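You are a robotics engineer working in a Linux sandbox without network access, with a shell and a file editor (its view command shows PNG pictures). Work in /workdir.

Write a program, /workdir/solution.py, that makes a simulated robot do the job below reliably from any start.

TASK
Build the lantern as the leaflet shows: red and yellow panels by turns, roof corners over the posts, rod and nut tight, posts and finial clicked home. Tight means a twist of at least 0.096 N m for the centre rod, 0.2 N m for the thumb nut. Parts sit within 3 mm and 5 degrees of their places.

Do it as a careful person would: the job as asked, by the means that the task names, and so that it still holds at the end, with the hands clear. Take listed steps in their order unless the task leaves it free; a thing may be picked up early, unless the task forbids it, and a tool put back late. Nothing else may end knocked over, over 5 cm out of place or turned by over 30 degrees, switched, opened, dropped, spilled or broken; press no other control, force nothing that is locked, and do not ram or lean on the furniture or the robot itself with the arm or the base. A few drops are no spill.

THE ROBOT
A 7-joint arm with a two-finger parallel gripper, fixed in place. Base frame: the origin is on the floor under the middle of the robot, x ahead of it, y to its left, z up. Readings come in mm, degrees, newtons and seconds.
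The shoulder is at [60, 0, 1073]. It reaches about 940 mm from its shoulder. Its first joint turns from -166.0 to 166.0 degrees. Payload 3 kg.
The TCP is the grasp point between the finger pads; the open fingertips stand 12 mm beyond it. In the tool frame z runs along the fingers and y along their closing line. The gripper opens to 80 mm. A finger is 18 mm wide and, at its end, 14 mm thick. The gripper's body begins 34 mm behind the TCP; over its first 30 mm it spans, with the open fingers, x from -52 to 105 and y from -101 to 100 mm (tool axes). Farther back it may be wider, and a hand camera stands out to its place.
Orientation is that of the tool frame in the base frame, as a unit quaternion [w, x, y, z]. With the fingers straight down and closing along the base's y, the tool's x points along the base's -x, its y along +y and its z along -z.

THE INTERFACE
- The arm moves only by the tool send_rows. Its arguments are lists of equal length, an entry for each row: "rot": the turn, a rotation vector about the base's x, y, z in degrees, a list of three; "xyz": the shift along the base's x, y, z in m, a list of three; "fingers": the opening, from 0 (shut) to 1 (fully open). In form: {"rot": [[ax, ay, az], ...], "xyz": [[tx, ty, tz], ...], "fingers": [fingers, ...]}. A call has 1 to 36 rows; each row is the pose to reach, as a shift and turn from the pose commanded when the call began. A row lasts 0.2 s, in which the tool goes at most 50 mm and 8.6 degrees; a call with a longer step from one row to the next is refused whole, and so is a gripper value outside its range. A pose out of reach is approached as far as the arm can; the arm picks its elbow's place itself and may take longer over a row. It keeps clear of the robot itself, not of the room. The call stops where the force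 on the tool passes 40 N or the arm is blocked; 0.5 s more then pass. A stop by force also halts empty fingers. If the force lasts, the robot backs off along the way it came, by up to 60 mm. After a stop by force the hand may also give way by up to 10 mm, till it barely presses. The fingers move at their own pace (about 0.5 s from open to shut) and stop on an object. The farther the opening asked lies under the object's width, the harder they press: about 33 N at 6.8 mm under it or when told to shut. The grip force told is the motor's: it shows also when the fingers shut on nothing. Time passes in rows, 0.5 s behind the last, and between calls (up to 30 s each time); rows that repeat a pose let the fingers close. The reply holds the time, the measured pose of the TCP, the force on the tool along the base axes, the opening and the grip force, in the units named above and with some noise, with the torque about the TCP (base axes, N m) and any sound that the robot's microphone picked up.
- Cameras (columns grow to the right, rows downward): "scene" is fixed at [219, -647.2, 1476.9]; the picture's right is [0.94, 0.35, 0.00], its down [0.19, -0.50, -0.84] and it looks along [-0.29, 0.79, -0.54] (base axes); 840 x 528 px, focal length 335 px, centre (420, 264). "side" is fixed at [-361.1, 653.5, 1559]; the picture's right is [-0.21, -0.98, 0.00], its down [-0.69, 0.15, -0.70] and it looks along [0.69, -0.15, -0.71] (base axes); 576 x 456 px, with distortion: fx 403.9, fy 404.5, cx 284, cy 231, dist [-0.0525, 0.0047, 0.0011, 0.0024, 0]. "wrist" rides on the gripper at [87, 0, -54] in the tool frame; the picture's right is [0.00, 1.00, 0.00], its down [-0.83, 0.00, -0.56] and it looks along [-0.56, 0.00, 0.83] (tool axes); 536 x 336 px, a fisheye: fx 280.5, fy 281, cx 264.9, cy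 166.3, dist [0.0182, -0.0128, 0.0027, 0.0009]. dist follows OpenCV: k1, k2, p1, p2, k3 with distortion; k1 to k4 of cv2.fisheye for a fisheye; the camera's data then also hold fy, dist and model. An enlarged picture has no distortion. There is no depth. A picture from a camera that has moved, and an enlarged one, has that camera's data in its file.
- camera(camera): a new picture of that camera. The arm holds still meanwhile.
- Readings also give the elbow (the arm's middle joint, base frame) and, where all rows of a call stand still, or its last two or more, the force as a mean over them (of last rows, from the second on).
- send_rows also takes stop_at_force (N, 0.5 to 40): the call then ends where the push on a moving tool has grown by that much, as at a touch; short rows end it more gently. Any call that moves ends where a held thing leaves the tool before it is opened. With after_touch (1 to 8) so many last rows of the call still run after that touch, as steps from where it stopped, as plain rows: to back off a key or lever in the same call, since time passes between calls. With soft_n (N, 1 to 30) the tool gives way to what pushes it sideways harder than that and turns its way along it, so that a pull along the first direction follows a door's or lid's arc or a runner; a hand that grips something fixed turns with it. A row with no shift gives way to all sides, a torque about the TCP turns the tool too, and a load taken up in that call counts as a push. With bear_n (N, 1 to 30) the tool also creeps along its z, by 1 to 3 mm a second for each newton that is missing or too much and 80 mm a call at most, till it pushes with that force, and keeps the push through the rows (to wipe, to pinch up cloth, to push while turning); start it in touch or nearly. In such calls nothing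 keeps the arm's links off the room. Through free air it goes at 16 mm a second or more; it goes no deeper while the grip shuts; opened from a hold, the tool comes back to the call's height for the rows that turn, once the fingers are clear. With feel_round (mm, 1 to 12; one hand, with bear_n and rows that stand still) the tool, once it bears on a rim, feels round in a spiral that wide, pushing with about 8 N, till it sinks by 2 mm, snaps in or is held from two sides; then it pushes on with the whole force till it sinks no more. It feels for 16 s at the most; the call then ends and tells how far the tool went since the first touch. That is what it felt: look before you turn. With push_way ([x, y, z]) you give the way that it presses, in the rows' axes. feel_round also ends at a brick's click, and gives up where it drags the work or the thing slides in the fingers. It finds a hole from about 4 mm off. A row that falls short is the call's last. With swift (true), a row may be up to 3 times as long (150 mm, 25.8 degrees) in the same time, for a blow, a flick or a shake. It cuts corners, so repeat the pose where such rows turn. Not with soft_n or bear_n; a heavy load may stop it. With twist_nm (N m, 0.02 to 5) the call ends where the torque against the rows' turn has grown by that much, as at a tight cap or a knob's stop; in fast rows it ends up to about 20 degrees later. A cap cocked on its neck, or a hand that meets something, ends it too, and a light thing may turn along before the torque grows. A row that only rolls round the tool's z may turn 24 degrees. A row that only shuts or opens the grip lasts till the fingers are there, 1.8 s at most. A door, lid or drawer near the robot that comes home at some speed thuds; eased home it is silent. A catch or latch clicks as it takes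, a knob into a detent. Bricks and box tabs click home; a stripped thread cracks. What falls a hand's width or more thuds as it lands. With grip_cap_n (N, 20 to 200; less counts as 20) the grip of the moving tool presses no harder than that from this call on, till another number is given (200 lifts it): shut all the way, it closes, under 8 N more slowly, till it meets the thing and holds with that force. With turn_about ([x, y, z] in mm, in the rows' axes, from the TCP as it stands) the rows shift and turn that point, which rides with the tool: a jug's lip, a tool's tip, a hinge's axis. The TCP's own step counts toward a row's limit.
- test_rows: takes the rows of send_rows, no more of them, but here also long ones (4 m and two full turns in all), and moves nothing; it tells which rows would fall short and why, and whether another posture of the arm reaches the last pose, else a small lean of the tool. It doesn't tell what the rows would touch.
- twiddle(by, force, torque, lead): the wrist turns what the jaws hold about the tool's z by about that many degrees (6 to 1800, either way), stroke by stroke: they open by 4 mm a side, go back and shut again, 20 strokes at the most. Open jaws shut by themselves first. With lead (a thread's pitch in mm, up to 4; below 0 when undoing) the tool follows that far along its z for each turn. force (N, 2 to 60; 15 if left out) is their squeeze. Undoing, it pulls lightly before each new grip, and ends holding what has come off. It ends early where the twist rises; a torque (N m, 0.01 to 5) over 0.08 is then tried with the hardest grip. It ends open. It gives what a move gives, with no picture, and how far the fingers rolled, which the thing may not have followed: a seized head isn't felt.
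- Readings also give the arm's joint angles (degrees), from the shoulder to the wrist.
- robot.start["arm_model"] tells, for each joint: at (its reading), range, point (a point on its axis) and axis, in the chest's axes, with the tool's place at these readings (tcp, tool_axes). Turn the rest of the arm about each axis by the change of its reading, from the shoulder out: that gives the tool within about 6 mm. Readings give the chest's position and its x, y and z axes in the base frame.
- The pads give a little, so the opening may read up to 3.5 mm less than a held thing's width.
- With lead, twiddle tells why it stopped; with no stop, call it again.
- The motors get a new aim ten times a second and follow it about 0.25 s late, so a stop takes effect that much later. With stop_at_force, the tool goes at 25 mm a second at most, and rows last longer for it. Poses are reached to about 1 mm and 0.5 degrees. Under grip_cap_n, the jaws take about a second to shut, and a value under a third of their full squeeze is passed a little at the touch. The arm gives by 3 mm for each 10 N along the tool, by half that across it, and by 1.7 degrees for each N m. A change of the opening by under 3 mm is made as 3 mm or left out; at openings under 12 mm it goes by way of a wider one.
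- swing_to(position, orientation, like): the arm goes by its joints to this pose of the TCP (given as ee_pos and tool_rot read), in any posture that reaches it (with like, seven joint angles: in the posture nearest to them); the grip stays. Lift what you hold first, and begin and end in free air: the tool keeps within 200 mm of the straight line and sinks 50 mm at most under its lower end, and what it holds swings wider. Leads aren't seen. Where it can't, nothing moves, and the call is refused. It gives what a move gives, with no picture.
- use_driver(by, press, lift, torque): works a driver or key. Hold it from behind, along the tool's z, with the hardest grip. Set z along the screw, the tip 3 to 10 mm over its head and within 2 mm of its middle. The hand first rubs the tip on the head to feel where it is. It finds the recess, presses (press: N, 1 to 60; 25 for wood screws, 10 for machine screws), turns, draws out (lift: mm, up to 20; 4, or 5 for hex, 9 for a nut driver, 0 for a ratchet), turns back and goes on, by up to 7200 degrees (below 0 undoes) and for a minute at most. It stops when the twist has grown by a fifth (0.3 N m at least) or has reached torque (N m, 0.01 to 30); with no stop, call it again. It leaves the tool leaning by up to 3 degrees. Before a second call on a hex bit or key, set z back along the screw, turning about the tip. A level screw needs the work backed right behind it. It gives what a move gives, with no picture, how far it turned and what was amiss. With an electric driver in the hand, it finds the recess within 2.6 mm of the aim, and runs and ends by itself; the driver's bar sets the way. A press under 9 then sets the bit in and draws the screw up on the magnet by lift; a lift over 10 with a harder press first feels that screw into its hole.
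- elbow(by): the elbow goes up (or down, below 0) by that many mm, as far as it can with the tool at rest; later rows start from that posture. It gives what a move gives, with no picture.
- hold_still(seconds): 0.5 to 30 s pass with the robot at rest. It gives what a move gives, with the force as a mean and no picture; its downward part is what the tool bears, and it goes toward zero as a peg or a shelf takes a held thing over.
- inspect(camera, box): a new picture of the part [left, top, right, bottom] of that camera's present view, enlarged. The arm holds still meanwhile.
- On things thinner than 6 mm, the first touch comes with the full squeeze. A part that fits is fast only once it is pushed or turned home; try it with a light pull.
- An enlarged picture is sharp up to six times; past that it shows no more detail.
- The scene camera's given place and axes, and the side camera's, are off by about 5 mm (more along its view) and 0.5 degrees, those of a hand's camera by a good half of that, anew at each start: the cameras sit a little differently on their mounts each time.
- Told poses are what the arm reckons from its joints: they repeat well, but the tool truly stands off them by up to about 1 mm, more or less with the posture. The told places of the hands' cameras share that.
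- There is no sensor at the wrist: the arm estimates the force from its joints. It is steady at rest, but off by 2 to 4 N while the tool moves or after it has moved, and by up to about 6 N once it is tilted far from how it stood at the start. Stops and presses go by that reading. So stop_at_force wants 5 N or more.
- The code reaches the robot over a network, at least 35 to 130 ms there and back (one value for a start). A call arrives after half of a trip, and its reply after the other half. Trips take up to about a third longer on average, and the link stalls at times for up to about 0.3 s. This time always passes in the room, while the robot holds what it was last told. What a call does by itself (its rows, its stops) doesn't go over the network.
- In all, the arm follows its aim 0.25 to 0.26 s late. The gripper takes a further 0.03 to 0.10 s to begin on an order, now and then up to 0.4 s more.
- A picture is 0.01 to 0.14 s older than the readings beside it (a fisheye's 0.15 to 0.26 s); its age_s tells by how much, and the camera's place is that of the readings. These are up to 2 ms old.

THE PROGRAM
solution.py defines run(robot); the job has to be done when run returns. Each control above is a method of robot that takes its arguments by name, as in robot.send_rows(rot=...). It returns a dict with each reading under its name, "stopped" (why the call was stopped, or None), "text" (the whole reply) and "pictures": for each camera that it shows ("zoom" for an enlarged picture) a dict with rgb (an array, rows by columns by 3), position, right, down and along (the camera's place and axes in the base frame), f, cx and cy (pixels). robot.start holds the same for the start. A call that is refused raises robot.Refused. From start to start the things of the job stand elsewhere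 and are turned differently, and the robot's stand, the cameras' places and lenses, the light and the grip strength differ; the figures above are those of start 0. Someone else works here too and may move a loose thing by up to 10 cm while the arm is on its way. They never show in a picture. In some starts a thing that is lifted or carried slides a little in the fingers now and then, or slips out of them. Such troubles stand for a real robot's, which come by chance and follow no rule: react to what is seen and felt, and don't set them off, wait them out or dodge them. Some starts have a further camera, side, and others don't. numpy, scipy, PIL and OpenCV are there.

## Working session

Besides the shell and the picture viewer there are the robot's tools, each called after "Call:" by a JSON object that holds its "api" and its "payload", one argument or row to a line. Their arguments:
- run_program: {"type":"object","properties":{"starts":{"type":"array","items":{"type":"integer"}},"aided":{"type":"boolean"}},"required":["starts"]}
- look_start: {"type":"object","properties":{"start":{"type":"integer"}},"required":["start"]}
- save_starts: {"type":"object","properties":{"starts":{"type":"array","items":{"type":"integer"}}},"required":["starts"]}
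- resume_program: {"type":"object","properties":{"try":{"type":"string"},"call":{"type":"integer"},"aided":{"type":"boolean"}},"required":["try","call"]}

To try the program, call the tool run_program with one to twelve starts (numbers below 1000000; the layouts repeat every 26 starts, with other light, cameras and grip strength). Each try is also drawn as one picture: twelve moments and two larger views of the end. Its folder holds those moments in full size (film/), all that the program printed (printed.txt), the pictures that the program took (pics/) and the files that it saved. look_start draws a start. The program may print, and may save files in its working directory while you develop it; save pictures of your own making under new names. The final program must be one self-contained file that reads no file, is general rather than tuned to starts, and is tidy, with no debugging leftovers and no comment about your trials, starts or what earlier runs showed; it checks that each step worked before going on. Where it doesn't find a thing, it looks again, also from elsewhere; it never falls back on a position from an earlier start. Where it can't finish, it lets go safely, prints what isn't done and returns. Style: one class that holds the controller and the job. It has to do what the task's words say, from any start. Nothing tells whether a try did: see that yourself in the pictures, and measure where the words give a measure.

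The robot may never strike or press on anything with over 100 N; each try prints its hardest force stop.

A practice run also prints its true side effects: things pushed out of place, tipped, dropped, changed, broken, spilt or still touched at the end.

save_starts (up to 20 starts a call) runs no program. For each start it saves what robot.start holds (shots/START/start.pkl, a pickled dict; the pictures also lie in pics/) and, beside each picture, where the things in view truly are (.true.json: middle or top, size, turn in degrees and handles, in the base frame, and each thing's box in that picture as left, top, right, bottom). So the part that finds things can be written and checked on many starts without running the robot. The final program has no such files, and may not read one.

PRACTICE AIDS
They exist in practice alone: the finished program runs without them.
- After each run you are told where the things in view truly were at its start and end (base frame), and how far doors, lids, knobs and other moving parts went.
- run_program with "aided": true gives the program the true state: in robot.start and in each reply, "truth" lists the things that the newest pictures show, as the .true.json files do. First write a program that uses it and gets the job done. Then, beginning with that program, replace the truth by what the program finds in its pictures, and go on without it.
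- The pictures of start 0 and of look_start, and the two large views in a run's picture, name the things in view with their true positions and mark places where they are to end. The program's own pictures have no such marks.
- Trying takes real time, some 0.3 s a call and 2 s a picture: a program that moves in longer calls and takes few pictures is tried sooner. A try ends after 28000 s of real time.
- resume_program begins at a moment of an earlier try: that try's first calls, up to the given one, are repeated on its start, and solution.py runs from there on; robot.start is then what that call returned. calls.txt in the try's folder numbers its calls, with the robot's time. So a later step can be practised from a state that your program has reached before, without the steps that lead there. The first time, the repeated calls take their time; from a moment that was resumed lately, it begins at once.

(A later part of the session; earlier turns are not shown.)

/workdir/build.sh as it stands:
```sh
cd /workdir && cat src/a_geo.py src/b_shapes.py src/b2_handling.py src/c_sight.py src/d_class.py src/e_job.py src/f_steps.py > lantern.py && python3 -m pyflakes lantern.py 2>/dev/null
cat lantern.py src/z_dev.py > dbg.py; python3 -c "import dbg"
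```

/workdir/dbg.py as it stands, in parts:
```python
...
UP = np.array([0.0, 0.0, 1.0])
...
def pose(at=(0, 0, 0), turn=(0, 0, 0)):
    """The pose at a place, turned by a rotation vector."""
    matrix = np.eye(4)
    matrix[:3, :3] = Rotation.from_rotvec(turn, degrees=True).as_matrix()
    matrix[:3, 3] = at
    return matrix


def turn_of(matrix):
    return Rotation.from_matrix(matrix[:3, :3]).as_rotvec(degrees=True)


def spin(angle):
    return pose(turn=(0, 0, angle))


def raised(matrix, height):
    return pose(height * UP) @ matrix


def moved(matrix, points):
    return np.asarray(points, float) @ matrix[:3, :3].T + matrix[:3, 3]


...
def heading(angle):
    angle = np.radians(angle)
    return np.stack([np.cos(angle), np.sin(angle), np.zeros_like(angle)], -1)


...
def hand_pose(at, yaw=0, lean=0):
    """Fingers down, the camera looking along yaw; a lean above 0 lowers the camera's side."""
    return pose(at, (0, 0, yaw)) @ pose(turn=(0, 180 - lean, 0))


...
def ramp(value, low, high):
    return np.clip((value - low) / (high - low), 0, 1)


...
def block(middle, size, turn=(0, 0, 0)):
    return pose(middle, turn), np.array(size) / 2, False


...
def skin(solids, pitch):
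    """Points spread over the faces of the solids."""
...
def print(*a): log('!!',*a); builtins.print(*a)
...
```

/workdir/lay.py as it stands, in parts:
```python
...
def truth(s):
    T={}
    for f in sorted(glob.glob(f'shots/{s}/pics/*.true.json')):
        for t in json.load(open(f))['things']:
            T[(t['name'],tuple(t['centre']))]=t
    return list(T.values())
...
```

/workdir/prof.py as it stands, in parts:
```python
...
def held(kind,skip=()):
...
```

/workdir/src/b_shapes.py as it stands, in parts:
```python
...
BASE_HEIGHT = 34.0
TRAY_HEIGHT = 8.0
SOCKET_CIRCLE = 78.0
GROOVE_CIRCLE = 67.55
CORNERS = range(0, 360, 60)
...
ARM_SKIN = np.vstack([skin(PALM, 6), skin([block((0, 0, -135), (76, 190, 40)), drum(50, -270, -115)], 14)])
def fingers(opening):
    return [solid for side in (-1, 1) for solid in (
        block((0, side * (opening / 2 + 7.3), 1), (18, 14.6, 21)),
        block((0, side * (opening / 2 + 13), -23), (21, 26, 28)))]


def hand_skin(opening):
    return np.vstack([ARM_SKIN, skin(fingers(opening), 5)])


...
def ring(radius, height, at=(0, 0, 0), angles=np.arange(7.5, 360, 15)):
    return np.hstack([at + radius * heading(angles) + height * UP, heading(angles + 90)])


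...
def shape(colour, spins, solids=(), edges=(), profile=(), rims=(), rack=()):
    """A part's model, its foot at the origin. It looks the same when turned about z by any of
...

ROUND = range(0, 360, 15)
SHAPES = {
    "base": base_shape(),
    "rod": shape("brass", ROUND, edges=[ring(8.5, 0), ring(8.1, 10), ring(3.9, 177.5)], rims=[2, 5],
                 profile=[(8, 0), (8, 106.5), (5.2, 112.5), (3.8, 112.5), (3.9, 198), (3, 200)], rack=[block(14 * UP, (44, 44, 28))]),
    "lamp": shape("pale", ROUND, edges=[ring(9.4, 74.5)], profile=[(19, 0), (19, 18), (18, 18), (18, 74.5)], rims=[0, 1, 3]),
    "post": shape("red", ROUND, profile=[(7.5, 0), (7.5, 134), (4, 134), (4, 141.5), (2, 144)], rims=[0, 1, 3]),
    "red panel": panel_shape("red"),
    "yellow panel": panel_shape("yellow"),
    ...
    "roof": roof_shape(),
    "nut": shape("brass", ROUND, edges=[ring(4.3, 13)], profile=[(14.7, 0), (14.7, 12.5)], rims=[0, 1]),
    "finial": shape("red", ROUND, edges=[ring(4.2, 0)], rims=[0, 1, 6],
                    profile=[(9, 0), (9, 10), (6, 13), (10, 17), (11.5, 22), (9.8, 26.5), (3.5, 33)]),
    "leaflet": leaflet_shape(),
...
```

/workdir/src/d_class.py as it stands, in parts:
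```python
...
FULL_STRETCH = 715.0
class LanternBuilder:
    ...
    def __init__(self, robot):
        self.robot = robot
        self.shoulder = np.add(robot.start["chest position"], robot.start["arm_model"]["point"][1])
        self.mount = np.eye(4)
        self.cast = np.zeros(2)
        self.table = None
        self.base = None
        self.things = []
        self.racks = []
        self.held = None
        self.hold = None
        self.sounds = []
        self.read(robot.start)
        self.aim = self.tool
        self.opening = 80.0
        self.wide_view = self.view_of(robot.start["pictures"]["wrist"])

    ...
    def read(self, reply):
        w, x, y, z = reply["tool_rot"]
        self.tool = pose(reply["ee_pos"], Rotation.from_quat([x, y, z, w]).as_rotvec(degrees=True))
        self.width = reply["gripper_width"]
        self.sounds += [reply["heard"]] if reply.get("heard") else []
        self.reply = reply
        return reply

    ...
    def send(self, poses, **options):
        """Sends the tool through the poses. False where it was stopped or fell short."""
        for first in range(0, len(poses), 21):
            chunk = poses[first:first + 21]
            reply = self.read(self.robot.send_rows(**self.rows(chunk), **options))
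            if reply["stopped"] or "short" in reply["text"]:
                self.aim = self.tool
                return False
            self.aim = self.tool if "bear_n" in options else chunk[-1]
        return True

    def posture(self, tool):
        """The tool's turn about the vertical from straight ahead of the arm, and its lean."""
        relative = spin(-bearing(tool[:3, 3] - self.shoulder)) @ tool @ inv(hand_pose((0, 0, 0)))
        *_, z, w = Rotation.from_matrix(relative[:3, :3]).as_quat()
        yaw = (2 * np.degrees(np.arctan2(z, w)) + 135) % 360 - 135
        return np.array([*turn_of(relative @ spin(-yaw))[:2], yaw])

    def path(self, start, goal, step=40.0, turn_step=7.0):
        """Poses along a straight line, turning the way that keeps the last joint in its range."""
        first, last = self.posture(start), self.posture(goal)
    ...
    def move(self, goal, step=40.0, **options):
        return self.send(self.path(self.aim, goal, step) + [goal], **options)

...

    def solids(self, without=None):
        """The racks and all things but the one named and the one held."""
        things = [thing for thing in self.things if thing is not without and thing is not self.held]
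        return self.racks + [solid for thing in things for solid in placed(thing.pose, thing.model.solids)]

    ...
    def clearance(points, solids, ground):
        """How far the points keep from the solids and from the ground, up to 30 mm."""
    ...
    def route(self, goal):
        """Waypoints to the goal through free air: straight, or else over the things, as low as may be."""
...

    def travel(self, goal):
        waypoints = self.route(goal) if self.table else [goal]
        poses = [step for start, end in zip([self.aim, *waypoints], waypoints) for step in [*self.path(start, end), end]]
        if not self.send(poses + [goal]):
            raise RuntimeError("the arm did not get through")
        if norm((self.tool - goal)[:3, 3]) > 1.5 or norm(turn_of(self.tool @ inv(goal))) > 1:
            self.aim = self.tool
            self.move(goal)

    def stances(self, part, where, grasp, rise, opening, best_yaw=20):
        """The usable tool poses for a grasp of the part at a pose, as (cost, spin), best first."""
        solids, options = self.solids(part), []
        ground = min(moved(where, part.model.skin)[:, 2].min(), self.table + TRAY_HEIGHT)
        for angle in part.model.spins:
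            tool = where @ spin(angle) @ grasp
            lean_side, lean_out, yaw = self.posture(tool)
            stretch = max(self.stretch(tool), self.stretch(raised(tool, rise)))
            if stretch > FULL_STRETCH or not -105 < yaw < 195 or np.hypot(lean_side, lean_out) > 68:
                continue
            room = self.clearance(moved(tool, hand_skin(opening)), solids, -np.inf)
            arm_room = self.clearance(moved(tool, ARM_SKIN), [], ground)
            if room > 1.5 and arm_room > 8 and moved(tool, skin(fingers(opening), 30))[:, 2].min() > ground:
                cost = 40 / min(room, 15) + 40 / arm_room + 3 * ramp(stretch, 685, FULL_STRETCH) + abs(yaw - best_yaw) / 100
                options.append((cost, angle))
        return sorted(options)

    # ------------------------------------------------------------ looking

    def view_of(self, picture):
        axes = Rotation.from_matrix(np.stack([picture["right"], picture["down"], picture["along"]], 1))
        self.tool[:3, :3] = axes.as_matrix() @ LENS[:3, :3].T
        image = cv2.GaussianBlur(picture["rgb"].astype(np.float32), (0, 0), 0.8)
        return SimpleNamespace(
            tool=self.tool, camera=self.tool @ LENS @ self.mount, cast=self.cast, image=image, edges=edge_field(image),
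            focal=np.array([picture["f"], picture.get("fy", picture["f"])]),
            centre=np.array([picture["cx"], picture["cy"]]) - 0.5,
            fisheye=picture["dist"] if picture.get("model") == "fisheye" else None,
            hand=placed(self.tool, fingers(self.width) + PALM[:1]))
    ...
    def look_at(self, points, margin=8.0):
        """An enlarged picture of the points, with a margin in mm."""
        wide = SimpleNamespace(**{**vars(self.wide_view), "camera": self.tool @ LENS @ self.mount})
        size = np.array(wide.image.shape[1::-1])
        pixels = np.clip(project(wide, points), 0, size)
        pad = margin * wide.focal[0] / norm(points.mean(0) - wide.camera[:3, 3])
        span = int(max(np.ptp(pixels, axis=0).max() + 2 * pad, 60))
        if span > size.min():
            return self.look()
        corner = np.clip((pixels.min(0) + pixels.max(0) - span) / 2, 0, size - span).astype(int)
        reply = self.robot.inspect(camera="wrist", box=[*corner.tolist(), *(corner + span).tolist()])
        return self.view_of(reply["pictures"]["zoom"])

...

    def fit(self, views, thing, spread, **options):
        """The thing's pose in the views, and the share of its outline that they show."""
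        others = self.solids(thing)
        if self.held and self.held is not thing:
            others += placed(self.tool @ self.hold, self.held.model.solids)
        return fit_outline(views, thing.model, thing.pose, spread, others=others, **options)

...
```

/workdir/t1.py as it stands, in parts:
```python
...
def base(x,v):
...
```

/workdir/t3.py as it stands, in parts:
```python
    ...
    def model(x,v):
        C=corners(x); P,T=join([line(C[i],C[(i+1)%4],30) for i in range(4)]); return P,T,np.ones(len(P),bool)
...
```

```bash
cd /workdir && python3 - <<'E'
s=open('src/b_shapes.py').read()
a=s.index('    "rod": shape('); b=s.index('    "lamp": shape(')
s=s[:a]+'''    "rod": shape("brass", ROUND, edges=[ring(8.1, 0)], rims=[1, 2, 5], rack=[block(14 * UP, (44, 44, 28))],
                 profile=[(8, 0), (8, 109.5), (6, 115), (3.8, 115), (3.8, 197.8), (3, 200)]),
'''+s[b:]
a=s.index('    "post": shape('); b=s.index('    "red panel": panel_shape')
s=s[:a]+'''    "post": shape("red", ROUND, rims=[1, 2, 3, 4],
                  profile=[(6, 0), (7.4, 2), (7.4, 134.7), (3.9, 134.7), (3.9, 141.8), (1.9, 144.4)]),
'''+s[b:]
s=s.replace("profile=[(9, 0), (9, 10), (6, 13), (10, 17), (11.5, 22), (9.8, 26.5), (3.5, 33)]","profile=[(9, 0), (9, 9.8), (6, 13), (10, 17.2), (11.5, 20), (10.6, 26.5), (3.9, 33)]")
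s=s.replace("profile=[(14.7, 0), (14.7, 12.5)]","profile=[(14.5, 0), (14.5, 12.5)]")
s=s.replace("ROUND = range(0, 360, 15)\n","ROUND = range(0, 360, 15)\n")
open('src/b_shapes.py','w').write(s.rstrip('\n')+'\n')

open('src/b2_handling.py','w').write('''

def handling(width, grasps, hover, gates, pitch, guides=("base",), spare=14, lift=30, aside=0, racked=False,
             twist=0.0, press=0.0):
    """How a kind of part is taken and fitted.

    width: between the fingers; spare: the opening beyond that; grasps: (cost, the tool's pose on the part);
    racked: whether a rack holds it; lift: to get it free; guides: the built parts that show its seat;
    aside: how far it has to be held out of their way; hover: above its seat, clear of them;
    gates: heights that it only gets below once it is in line; pitch: between tries at a gate, along
    and across the fingers; twist: the torque that makes it tight; press: the height of the face by
    which it is pressed till it clicks."""
    return SimpleNamespace(**locals())


def axial_grasps(height, leans, back=0, cost=0.1):
    return [(cost * abs(lean), hand_pose(height * UP, 0, lean) @ pose(-back * UP)) for lean in leans]


PANEL_GRASPS = [(0.1 * abs(lean), hand_pose((-np.sign(lean) * 13, 0, 124), 0, lean)) for lean in (-32, -24, 24, 32)]
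PANEL_HANDLING = handling(4, PANEL_GRASPS, 30, [15], (1.0, 0.8), racked=True)
HANDLING = {
    "rod": handling(8, axial_grasps(180, (0, 6, 12), cost=0.5), 30, [9.8], (1.2, 1.0), lift=36, racked=True, twist=0.096),
    "lamp": handling(36, axial_grasps(65, (55, -64), 3), 212, [194, 103], (3, 3), spare=18, aside=170),
    "post": handling(15, axial_grasps(122, (0, 10, 20, 30, 38, -10, -20, -30)), 35, [14.5], (1.5, 1.0),
                     spare=12, racked=True, press=134.7),
    "red panel": PANEL_HANDLING,
    "yellow panel": PANEL_HANDLING,
    "frame": handling(10.5, [(0, hand_pose((40, 0, 12)))], 96, [80, 6.5], (1.5, 1.5), ("post", "rod"), aside=170),
    "roof": handling(30.5, [(0, hand_pose(46 * UP, yaw)) for yaw in (0, 30)], 86, [35.5, 13], (0.7, 0.7),
                     ("frame", "rod"), spare=18, aside=270),
    "nut": handling(29, axial_grasps(14.5, (0,)), 44, [22], (0.6, 0.6), ("roof", "rod"), twist=0.2),
    "finial": handling(23, axial_grasps(22, (0, 20, -20, 38, -38, 48, -48, 58, -58), 6), 30, [6], (0.7, 0.7),
                       ("roof", "rod", "nut"), press=33),
}

# The leaflet's steps: each kind of part and its seats on the base.
GROOVE = pose((GROOVE_CIRCLE, 0, 16), (0, 0, 90))
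STEPS = [
    ("rod", [pose(BASE_HEIGHT * UP)]),
    ("lamp", [pose(BASE_HEIGHT * UP)]),
    ("post", [pose(SOCKET_CIRCLE * heading(angle) + 16 * UP) for angle in CORNERS]),
    ("red panel", [spin(angle) @ GROOVE for angle in (30, 150, 270)]),
    ("yellow panel", [spin(angle) @ GROOVE for angle in (90, 210, 330)]),
    ("frame", [pose(150.4 * UP)]),
    ("roof", [pose(160.7 * UP)]),
    ("nut", [pose(208.7 * UP)]),
    ("finial", [pose(224.3 * UP)]),
]
THREAD_LEAD = 1.25
THREAD_LENGTH = 7.5
NEAR_TRIES = np.vstack([(0, 0, 0), heading(np.array([0, 180, 60, 240, 120, 300])),
                        2 * heading(np.array([0, 180])), 1.8 * heading(np.array([30, 210, 150, 330, 90, 270])),
                        3 * heading(np.array([0, 180])), 2.7 * heading(np.array([20, 200, 160, 340, 60, 240, 120, 300]))])


''')

s=open('src/d_class.py').read()
s=s.replace('''        self.hold = None
''','''        self.hold = None
        self.origin = None
''',1)
s=s.replace('''        self.sounds += [reply["heard"]] if reply.get("heard") else []
''','''        self.clicked = self.clicked or any(sound in (reply.get("heard") or "") for sound in ("snap", "click"))
''')
s=s.replace("        self.sounds = []\n","        self.clicked = False\n")
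s=s.replace('''            if reply["stopped"] or "short" in reply["text"]:
                self.aim = self.tool
                return False
            self.aim = self.tool if "bear_n" in options else chunk[-1]
        return True
''','''            if reply["stopped"] or "short" in reply["text"]:
                self.aim = self.tool
                if self.held and "left the tool" in reply["text"]:
                    self.lose()
                return False
            self.aim = chunk[-1]
        return True

    def lose(self):
        """Notes that the held part has gone from the fingers, and where that was."""
        part, self.held = self.held, None
        part.pose = self.tool @ self.hold
        self.opening = HANDLING[part.kind].width + 10
        raise RuntimeError(f"the {part.kind} slipped out of the fingers")
''')
s=s.replace('''    def solids(self, without=None):
        """The racks and all things but the one named and the one held."""
        things = [thing for thing in self.things if thing is not without and thing is not self.held]
''','''    def solids(self, *without):
        """The racks and all things but those named and the one held."""
        things = [thing for thing in self.things if not any(thing is other for other in (*without, self.held))]
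''')
a=s.index('    def travel(self, goal):'); b=s.index('    # ------------------------------------------------------------ looking')
s=s[:a]+'''    def travel(self, goal):
        """Goes to the goal through free air. A held part goes down among other things by feel."""
        waypoints = self.route(goal) if self.table else [goal]
        if self.held and len(waypoints) > 1 and waypoints[-2][2, 3] > goal[2, 3] + 5:
            self.pass_through(waypoints[:-1])
            if not self.move(goal, 10, stop_at_force=12):
                raise RuntimeError(f"the {self.held.kind} met something")
        else:
            self.pass_through(waypoints)

    def pass_through(self, waypoints):
        goal = waypoints[-1]
        poses = [step for start, end in zip([self.aim, *waypoints], waypoints) for step in [*self.path(start, end), end]]
        if not self.send(poses + [goal]):
            raise RuntimeError("the arm did not get through")
        if norm((self.tool - goal)[:3, 3]) > 1.5 or norm(turn_of(self.tool @ inv(goal))) > 1:
            self.aim = self.tool
            self.move(goal)

    def stances(self, part, where, grasp, rise, opening, best_yaw=20, slack=0):
        """The usable tool poses for a grasp of the part at a pose, as (cost, spin), best first."""
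        solids, options = self.solids(part), []
        ground = min(moved(where, part.model.skin)[:, 2].min(), self.table + TRAY_HEIGHT)
        for angle in part.model.spins:
            tool = where @ spin(angle) @ grasp
            lean_side, lean_out, yaw = self.posture(tool)
            stretch = max(self.stretch(tool), self.stretch(raised(tool, rise))) - slack
            if stretch > FULL_STRETCH or not -105 < yaw < 195 or np.hypot(lean_side, lean_out) > 68 + slack:
                continue
            room = self.clearance(moved(tool, hand_skin(opening)), solids, -np.inf) + slack
            arm_room = self.clearance(moved(tool, ARM_SKIN), [], ground) + slack
            if room > 1.5 and arm_room > 8 and moved(tool, skin(fingers(opening), 30))[:, 2].min() + slack > ground:
                cost = 40 / min(room, 15) + 40 / arm_room + 3 * ramp(stretch, 685, FULL_STRETCH) + abs(yaw - best_yaw) / 100
                options.append((cost, angle))
        return sorted(options)

'''+s[b:]
s=s.replace('''        pad = margin * wide.focal[0] / norm(points.mean(0) - wide.camera[:3, 3])
        span = int(max(np.ptp(pixels, axis=0).max() + 2 * pad, 60))
''','''        scale = wide.focal[0] / norm(points.mean(0) - wide.camera[:3, 3])
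        span = int(max(np.ptp(pixels, axis=0).max() + 2 * margin * scale, 95 * scale, 60))
''')
s=s.replace('''    def fit(self, views, thing, spread, **options):
        """The thing's pose in the views, and the share of its outline that they show."""
        others = self.solids(thing)
''','''    def fit(self, views, thing, spread, parts=(), **options):
        """The pose, in the views, of a thing or of a whole made of these parts."""
        others = self.solids(thing, *parts)
''')
open('src/d_class.py','w').write(s)
E
grep -n "def find_base" -A75 src/d_class.py | sed -n '1,5p' >/dev/null; grep -h "heard" runs/037*/log.txt | sed 's/.*heard/heard/' | cut -c1-40 | sort | uniq -c
```

```text
     23 heard: snap
      1 heard: snap / stops so far: 1, the harde
```

```bash
cd /workdir && python3 - <<'E'
for s in (3,11):
    for l in open('runs/037_start%d/truth.txt'%s):
        n,t=l.split(' ',1); t=eval(t)
        if int(n)>465:
            b=[x for x in t if 'base' in x[0]]; r=[x for x in t if x[0]=='lantern roof']; f=[x for x in t if 'frame' in x[0]]
            if r and r[0][1][2]>900: print(s,n,'base',b and b[0][1:],'roof',r[0][1:],'frame',f and f[0][1:])
E
sed -n '/^57[5-9] /p;/^58[0-4] /p' runs/037_start3/trace.txt | cut -c1-100
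```

```text
3 470 base ([400.0, 460.0, 763.0], -156.0, 0) roof ([400.0, 461.0, 925.0], -155.0, 0) frame ([401.0, 460.0, 896.0], -36.0, 0)
3 473 base ([400.0, 460.0, 763.0], -156.0, 0) roof ([400.0, 461.0, 925.0], -155.0, 0) frame ([401.0, 460.0, 896.0], -36.0, 0)
3 475 base ([400.0, 460.0, 763.0], -156.0, 0) roof ([400.0, 461.0, 925.0], -155.0, 0) frame ([401.0, 460.0, 896.0], -36.0, 0)
3 478 base ([400.0, 460.0, 763.0], -156.0, 0) roof ([400.0, 461.0, 925.0], -155.0, 0) frame ([401.0, 460.0, 896.0], -36.0, 0)
3 484 base ([400.0, 460.0, 763.0], -156.0, 0) roof ([400.0, 461.0, 925.0], -155.0, 0) frame ([401.0, 460.0, 896.0], -36.0, 0)
3 485 base ([400.0, 460.0, 763.0], -156.0, 0) roof ([400.0, 461.0, 925.0], -155.0, 0) frame ([401.0, 460.0, 896.0], -36.0, 0)
3 488 base ([400.0, 460.0, 763.0], -156.0, 0) roof ([400.0, 461.0, 925.0], -155.0, 0) frame ([401.0, 460.0, 896.0], -36.0, 0)
3 511 base ([400.0, 460.0, 763.0], -156.0, 0) roof ([400.0, 461.0, 925.0], -155.0, 0) frame ([401.0, 460.0, 896.0], -36.0, 0)
3 514 base ([400.0, 460.0, 763.0], -156.0, 0) roof ([400.0, 461.0, 925.0], -155.0, 0) frame ([401.0, 460.0, 896.0], -36.0, 0)
3 516 base ([400.0, 460.0, 763.0], -156.0, 0) roof ([400.0, 461.0, 925.0], -155.0, 0) frame ([401.0, 460.0, 896.0], -36.0, 0)
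3 518 base ([400.0, 460.0, 763.0], -156.0, 0) roof ([400.0, 461.0, 925.0], -155.0, 0) frame ([401.0, 460.0, 896.0], -36.0, 0)
3 520 base ([400.0, 460.0, 763.0], -156.0, 0) roof ([400.0, 461.0, 925.0], -155.0, 0) frame ([401.0, 460.0, 896.0], -36.0, 0)
3 523 base ([400.0, 460.0, 763.0], -156.0, 0) roof ([400.0, 461.0, 925.0], -155.0, 0) frame ([401.0, 460.0, 896.0], -36.0, 0)
3 527 base ([400.0, 460.0, 763.0], -156.0, 0) roof ([400.0, 461.0, 925.0], -155.0, 0) frame ([401.0, 460.0, 896.0], -36.0, 0)
3 529 base ([400.0, 460.0, 763.0], -156.0, 0) roof ([400.0, 461.0, 925.0], -155.0, 0) frame ([401.0, 460.0, 896.0], -36.0, 0)
3 531 base ([400.0, 460.0, 763.0], -156.0, 0) roof ([400.0, 461.0, 925.0], -155.0, 0) frame ([401.0, 460.0, 896.0], -36.0, 0)
3 533 base ([400.0, 460.0, 763.0], -156.0, 0) roof ([400.0, 461.0, 925.0], -155.0, 0) frame ([401.0, 460.0, 896.0], -36.0, 0)
3 536 base ([400.0, 460.0, 763.0], -156.0, 0) roof ([400.0, 461.0, 925.0], -155.0, 0) frame ([401.0, 460.0, 896.0], -36.0, 0)
3 540 base ([400.0, 460.0, 763.0], -156.0, 0) roof ([400.0, 461.0, 925.0], -155.0, 0) frame ([401.0, 460.0, 896.0], -36.0, 0)
3 542 base ([400.0, 460.0, 763.0], -156.0, 0) roof ([400.0, 461.0, 925.0], -155.0, 0) frame ([401.0, 460.0, 896.0], -36.0, 0)
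3 544 base ([400.0, 460.0, 763.0], -156.0, 0) roof ([400.0, 461.0, 925.0], -155.0, 0) frame ([401.0, 460.0, 896.0], -36.0, 0)
3 546 base ([400.0, 460.0, 763.0], -156.0, 0) roof ([400.0, 461.0, 925.0], -155.0, 0) frame ([401.0, 460.0, 896.0], -36.0, 0)
3 549 base ([400.0, 460.0, 763.0], -156.0, 0) roof ([400.0, 461.0, 925.0], -155.0, 0) frame ([401.0, 460.0, 896.0], -36.0, 0)
3 553 base ([400.0, 460.0, 763.0], -156.0, 0) roof ([400.0, 461.0, 925.0], -155.0, 0) frame ([401.0, 460.0, 896.0], -36.0, 0)
3 555 base ([400.0, 460.0, 763.0], -156.0, 0) roof ([400.0, 461.0, 925.0], -155.0, 0) frame ([401.0, 460.0, 896.0], -36.0, 0)
3 557 base ([400.0, 460.0, 763.0], -156.0, 0) roof ([400.0, 461.0, 925.0], -155.0, 0) frame ([401.0, 460.0, 896.0], -36.0, 0)
3 559 base ([400.0, 460.0, 763.0], -156.0, 0) roof ([400.0, 461.0, 925.0], -155.0, 0) frame ([401.0, 460.0, 896.0], -36.0, 0)
3 562 base ([400.0, 460.0, 763.0], -156.0, 0) roof ([400.0, 461.0, 925.0], -155.0, 0) frame ([401.0, 460.0, 896.0], -36.0, 0)
3 568 base ([400.0, 460.0, 763.0], -156.0, 0) roof ([400.0, 461.0, 925.0], -155.0, 0) frame ([401.0, 460.0, 896.0], -36.0, 0)
3 569 base ([400.0, 460.0, 763.0], -156.0, 0) roof ([400.0, 461.0, 925.0], -155.0, 0) frame ([401.0, 460.0, 896.0], -36.0, 0)
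3 571 base ([400.0, 460.0, 763.0], -156.0, 0) roof ([400.0, 461.0, 925.0], -155.0, 0) frame ([401.0, 460.0, 896.0], -36.0, 0)
3 586 base ([400.0, 460.0, 763.0], -156.0, 0) roof ([400.0, 461.0, 925.0], -155.0, 0) frame ([401.0, 460.0, 896.0], -36.0, 0)
3 589 base ([400.0, 460.0, 763.0], -156.0, 0) roof ([400.0, 461.0, 925.0], -155.0, 0) frame ([401.0, 460.0, 896.0], -36.0, 0)
11 479 base ([549.0, 421.0, 763.0], 148.0, 0) roof ([361.0, 615.0, 1098.0], -116.0, 15) frame ([550.0, 420.0, 896.0], 28.0, 0)
11 480 base ([549.0, 421.0, 763.0], 148.0, 0) roof ([361.0, 616.0, 1098.0], -116.0, 15) frame ([550.0, 420.0, 896.0], 28.0, 0)
11 499 base ([549.0, 420.0, 763.0], 148.0, 0) roof ([550.0, 419.0, 925.0], -92.0, 0) frame ([550.0, 420.0, 896.0], 28.0, 0)
11 502 base ([549.0, 420.0, 763.0], 148.0, 0) roof ([550.0, 419.0, 925.0], -92.0, 0) frame ([550.0, 420.0, 896.0], 28.0, 0)
11 504 base ([549.0, 420.0, 763.0], 148.0, 0) roof ([550.0, 419.0, 925.0], -92.0, 0) frame ([550.0, 420.0, 896.0], 28.0, 0)
11 507 base ([549.0, 420.0, 763.0], 148.0, 0) roof ([550.0, 419.0, 925.0], -92.0, 0) frame ([550.0, 420.0, 896.0], 28.0, 0)
11 513 base ([549.0, 420.0, 763.0], 148.0, 0) roof ([550.0, 419.0, 925.0], -92.0, 0) frame ([550.0, 420.0, 896.0], 28.0, 0)
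11 514 base ([549.0, 420.0, 763.0], 148.0, 0) roof ([550.0, 419.0, 925.0], -92.0, 0) frame ([550.0, 420.0, 896.0], 28.0, 0)
11 517 base ([549.0, 420.0, 763.0], 148.0, 0) roof ([550.0, 419.0, 925.0], -92.0, 0) frame ([550.0, 420.0, 896.0], 28.0, 0)
11 555 base ([549.0, 420.0, 763.0], 148.0, 0) roof ([550.0, 420.0, 925.0], -93.0, 0) frame ([549.0, 420.0, 896.0], 28.0, 0)
11 558 base ([549.0, 420.0, 763.0], 148.0, 0) roof ([550.0, 420.0, 925.0], -93.0, 0) frame ([549.0, 420.0, 896.0], 28.0, 0)
11 560 base ([549.0, 420.0, 763.0], 148.0, 0) roof ([550.0, 420.0, 925.0], -93.0, 0) frame ([549.0, 420.0, 896.0], 28.0, 0)
11 563 base ([549.0, 420.0, 763.0], 148.0, 0) roof ([550.0, 420.0, 925.0], -93.0, 0) frame ([549.0, 420.0, 896.0], 28.0, 0)
11 569 base ([549.0, 420.0, 763.0], 148.0, 0) roof ([550.0, 420.0, 925.0], -93.0, 0) frame ([549.0, 420.0, 896.0], 28.0, 0)
11 570 base ([549.0, 420.0, 763.0], 148.0, 0) roof ([550.0, 420.0, 925.0], -93.0, 0) frame ([549.0, 420.0, 896.0], 28.0, 0)
11 572 base ([549.0, 420.0, 763.0], 148.0, 0) roof ([550.0, 420.0, 925.0], -93.0, 0) frame ([549.0, 420.0, 896.0], 28.0, 0)
11 581 base ([549.0, 420.0, 763.0], 148.0, 0) roof ([550.0, 420.0, 925.0], -93.0, 0) frame ([549.0, 420.0, 896.0], 28.0, 0)
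575 send_rows t1294.6 [400.5, 461.0, 1006.7] w21.2 g30 F[-2.3, -0.3, -0.3] 
576 send_rows t1295.6 [399.6, 462.3, 1005.5] w21.2 g30 F[-1.2, -0.6, 0.4] 
577 send_rows t1297.5 [400.0, 463.0, 996.1] w21.2 g30 F[0.8, 0.4, 1.6] 
578 send_rows t1299.1 [400.4, 463.1, 993.7] w21.2 g30 F[1.3, -4.7, 16.4] 
579 send_rows t1300.3 [400.4, 463.1, 993.5] w21.2 g29 F[-0.2, -6.3, 22.0] 
580 send_rows t1301.5 [400.5, 463.2, 993.3] w21.2 g30 F[-0.6, -5.8, 27.3] 
581 send_rows t1302.6 [400.8, 463.8, 987.3] w21.2 g30 F[-1.9, -5.9, 20.8] 
582 send_rows t1303.8 [400.9, 463.9, 987.1] w21.2 g29 F[-2.6, -7.2, 25.6] 
583 send_rows t1305.0 [400.0, 463.4, 987.3] w21.2 g30 F[2.7, 0.3, -0.6] 
584 send_rows t1306.6 [399.7, 462.3, 1020.9] w21.2 g30 F[-1.2, -0.6, -0.3] 
```

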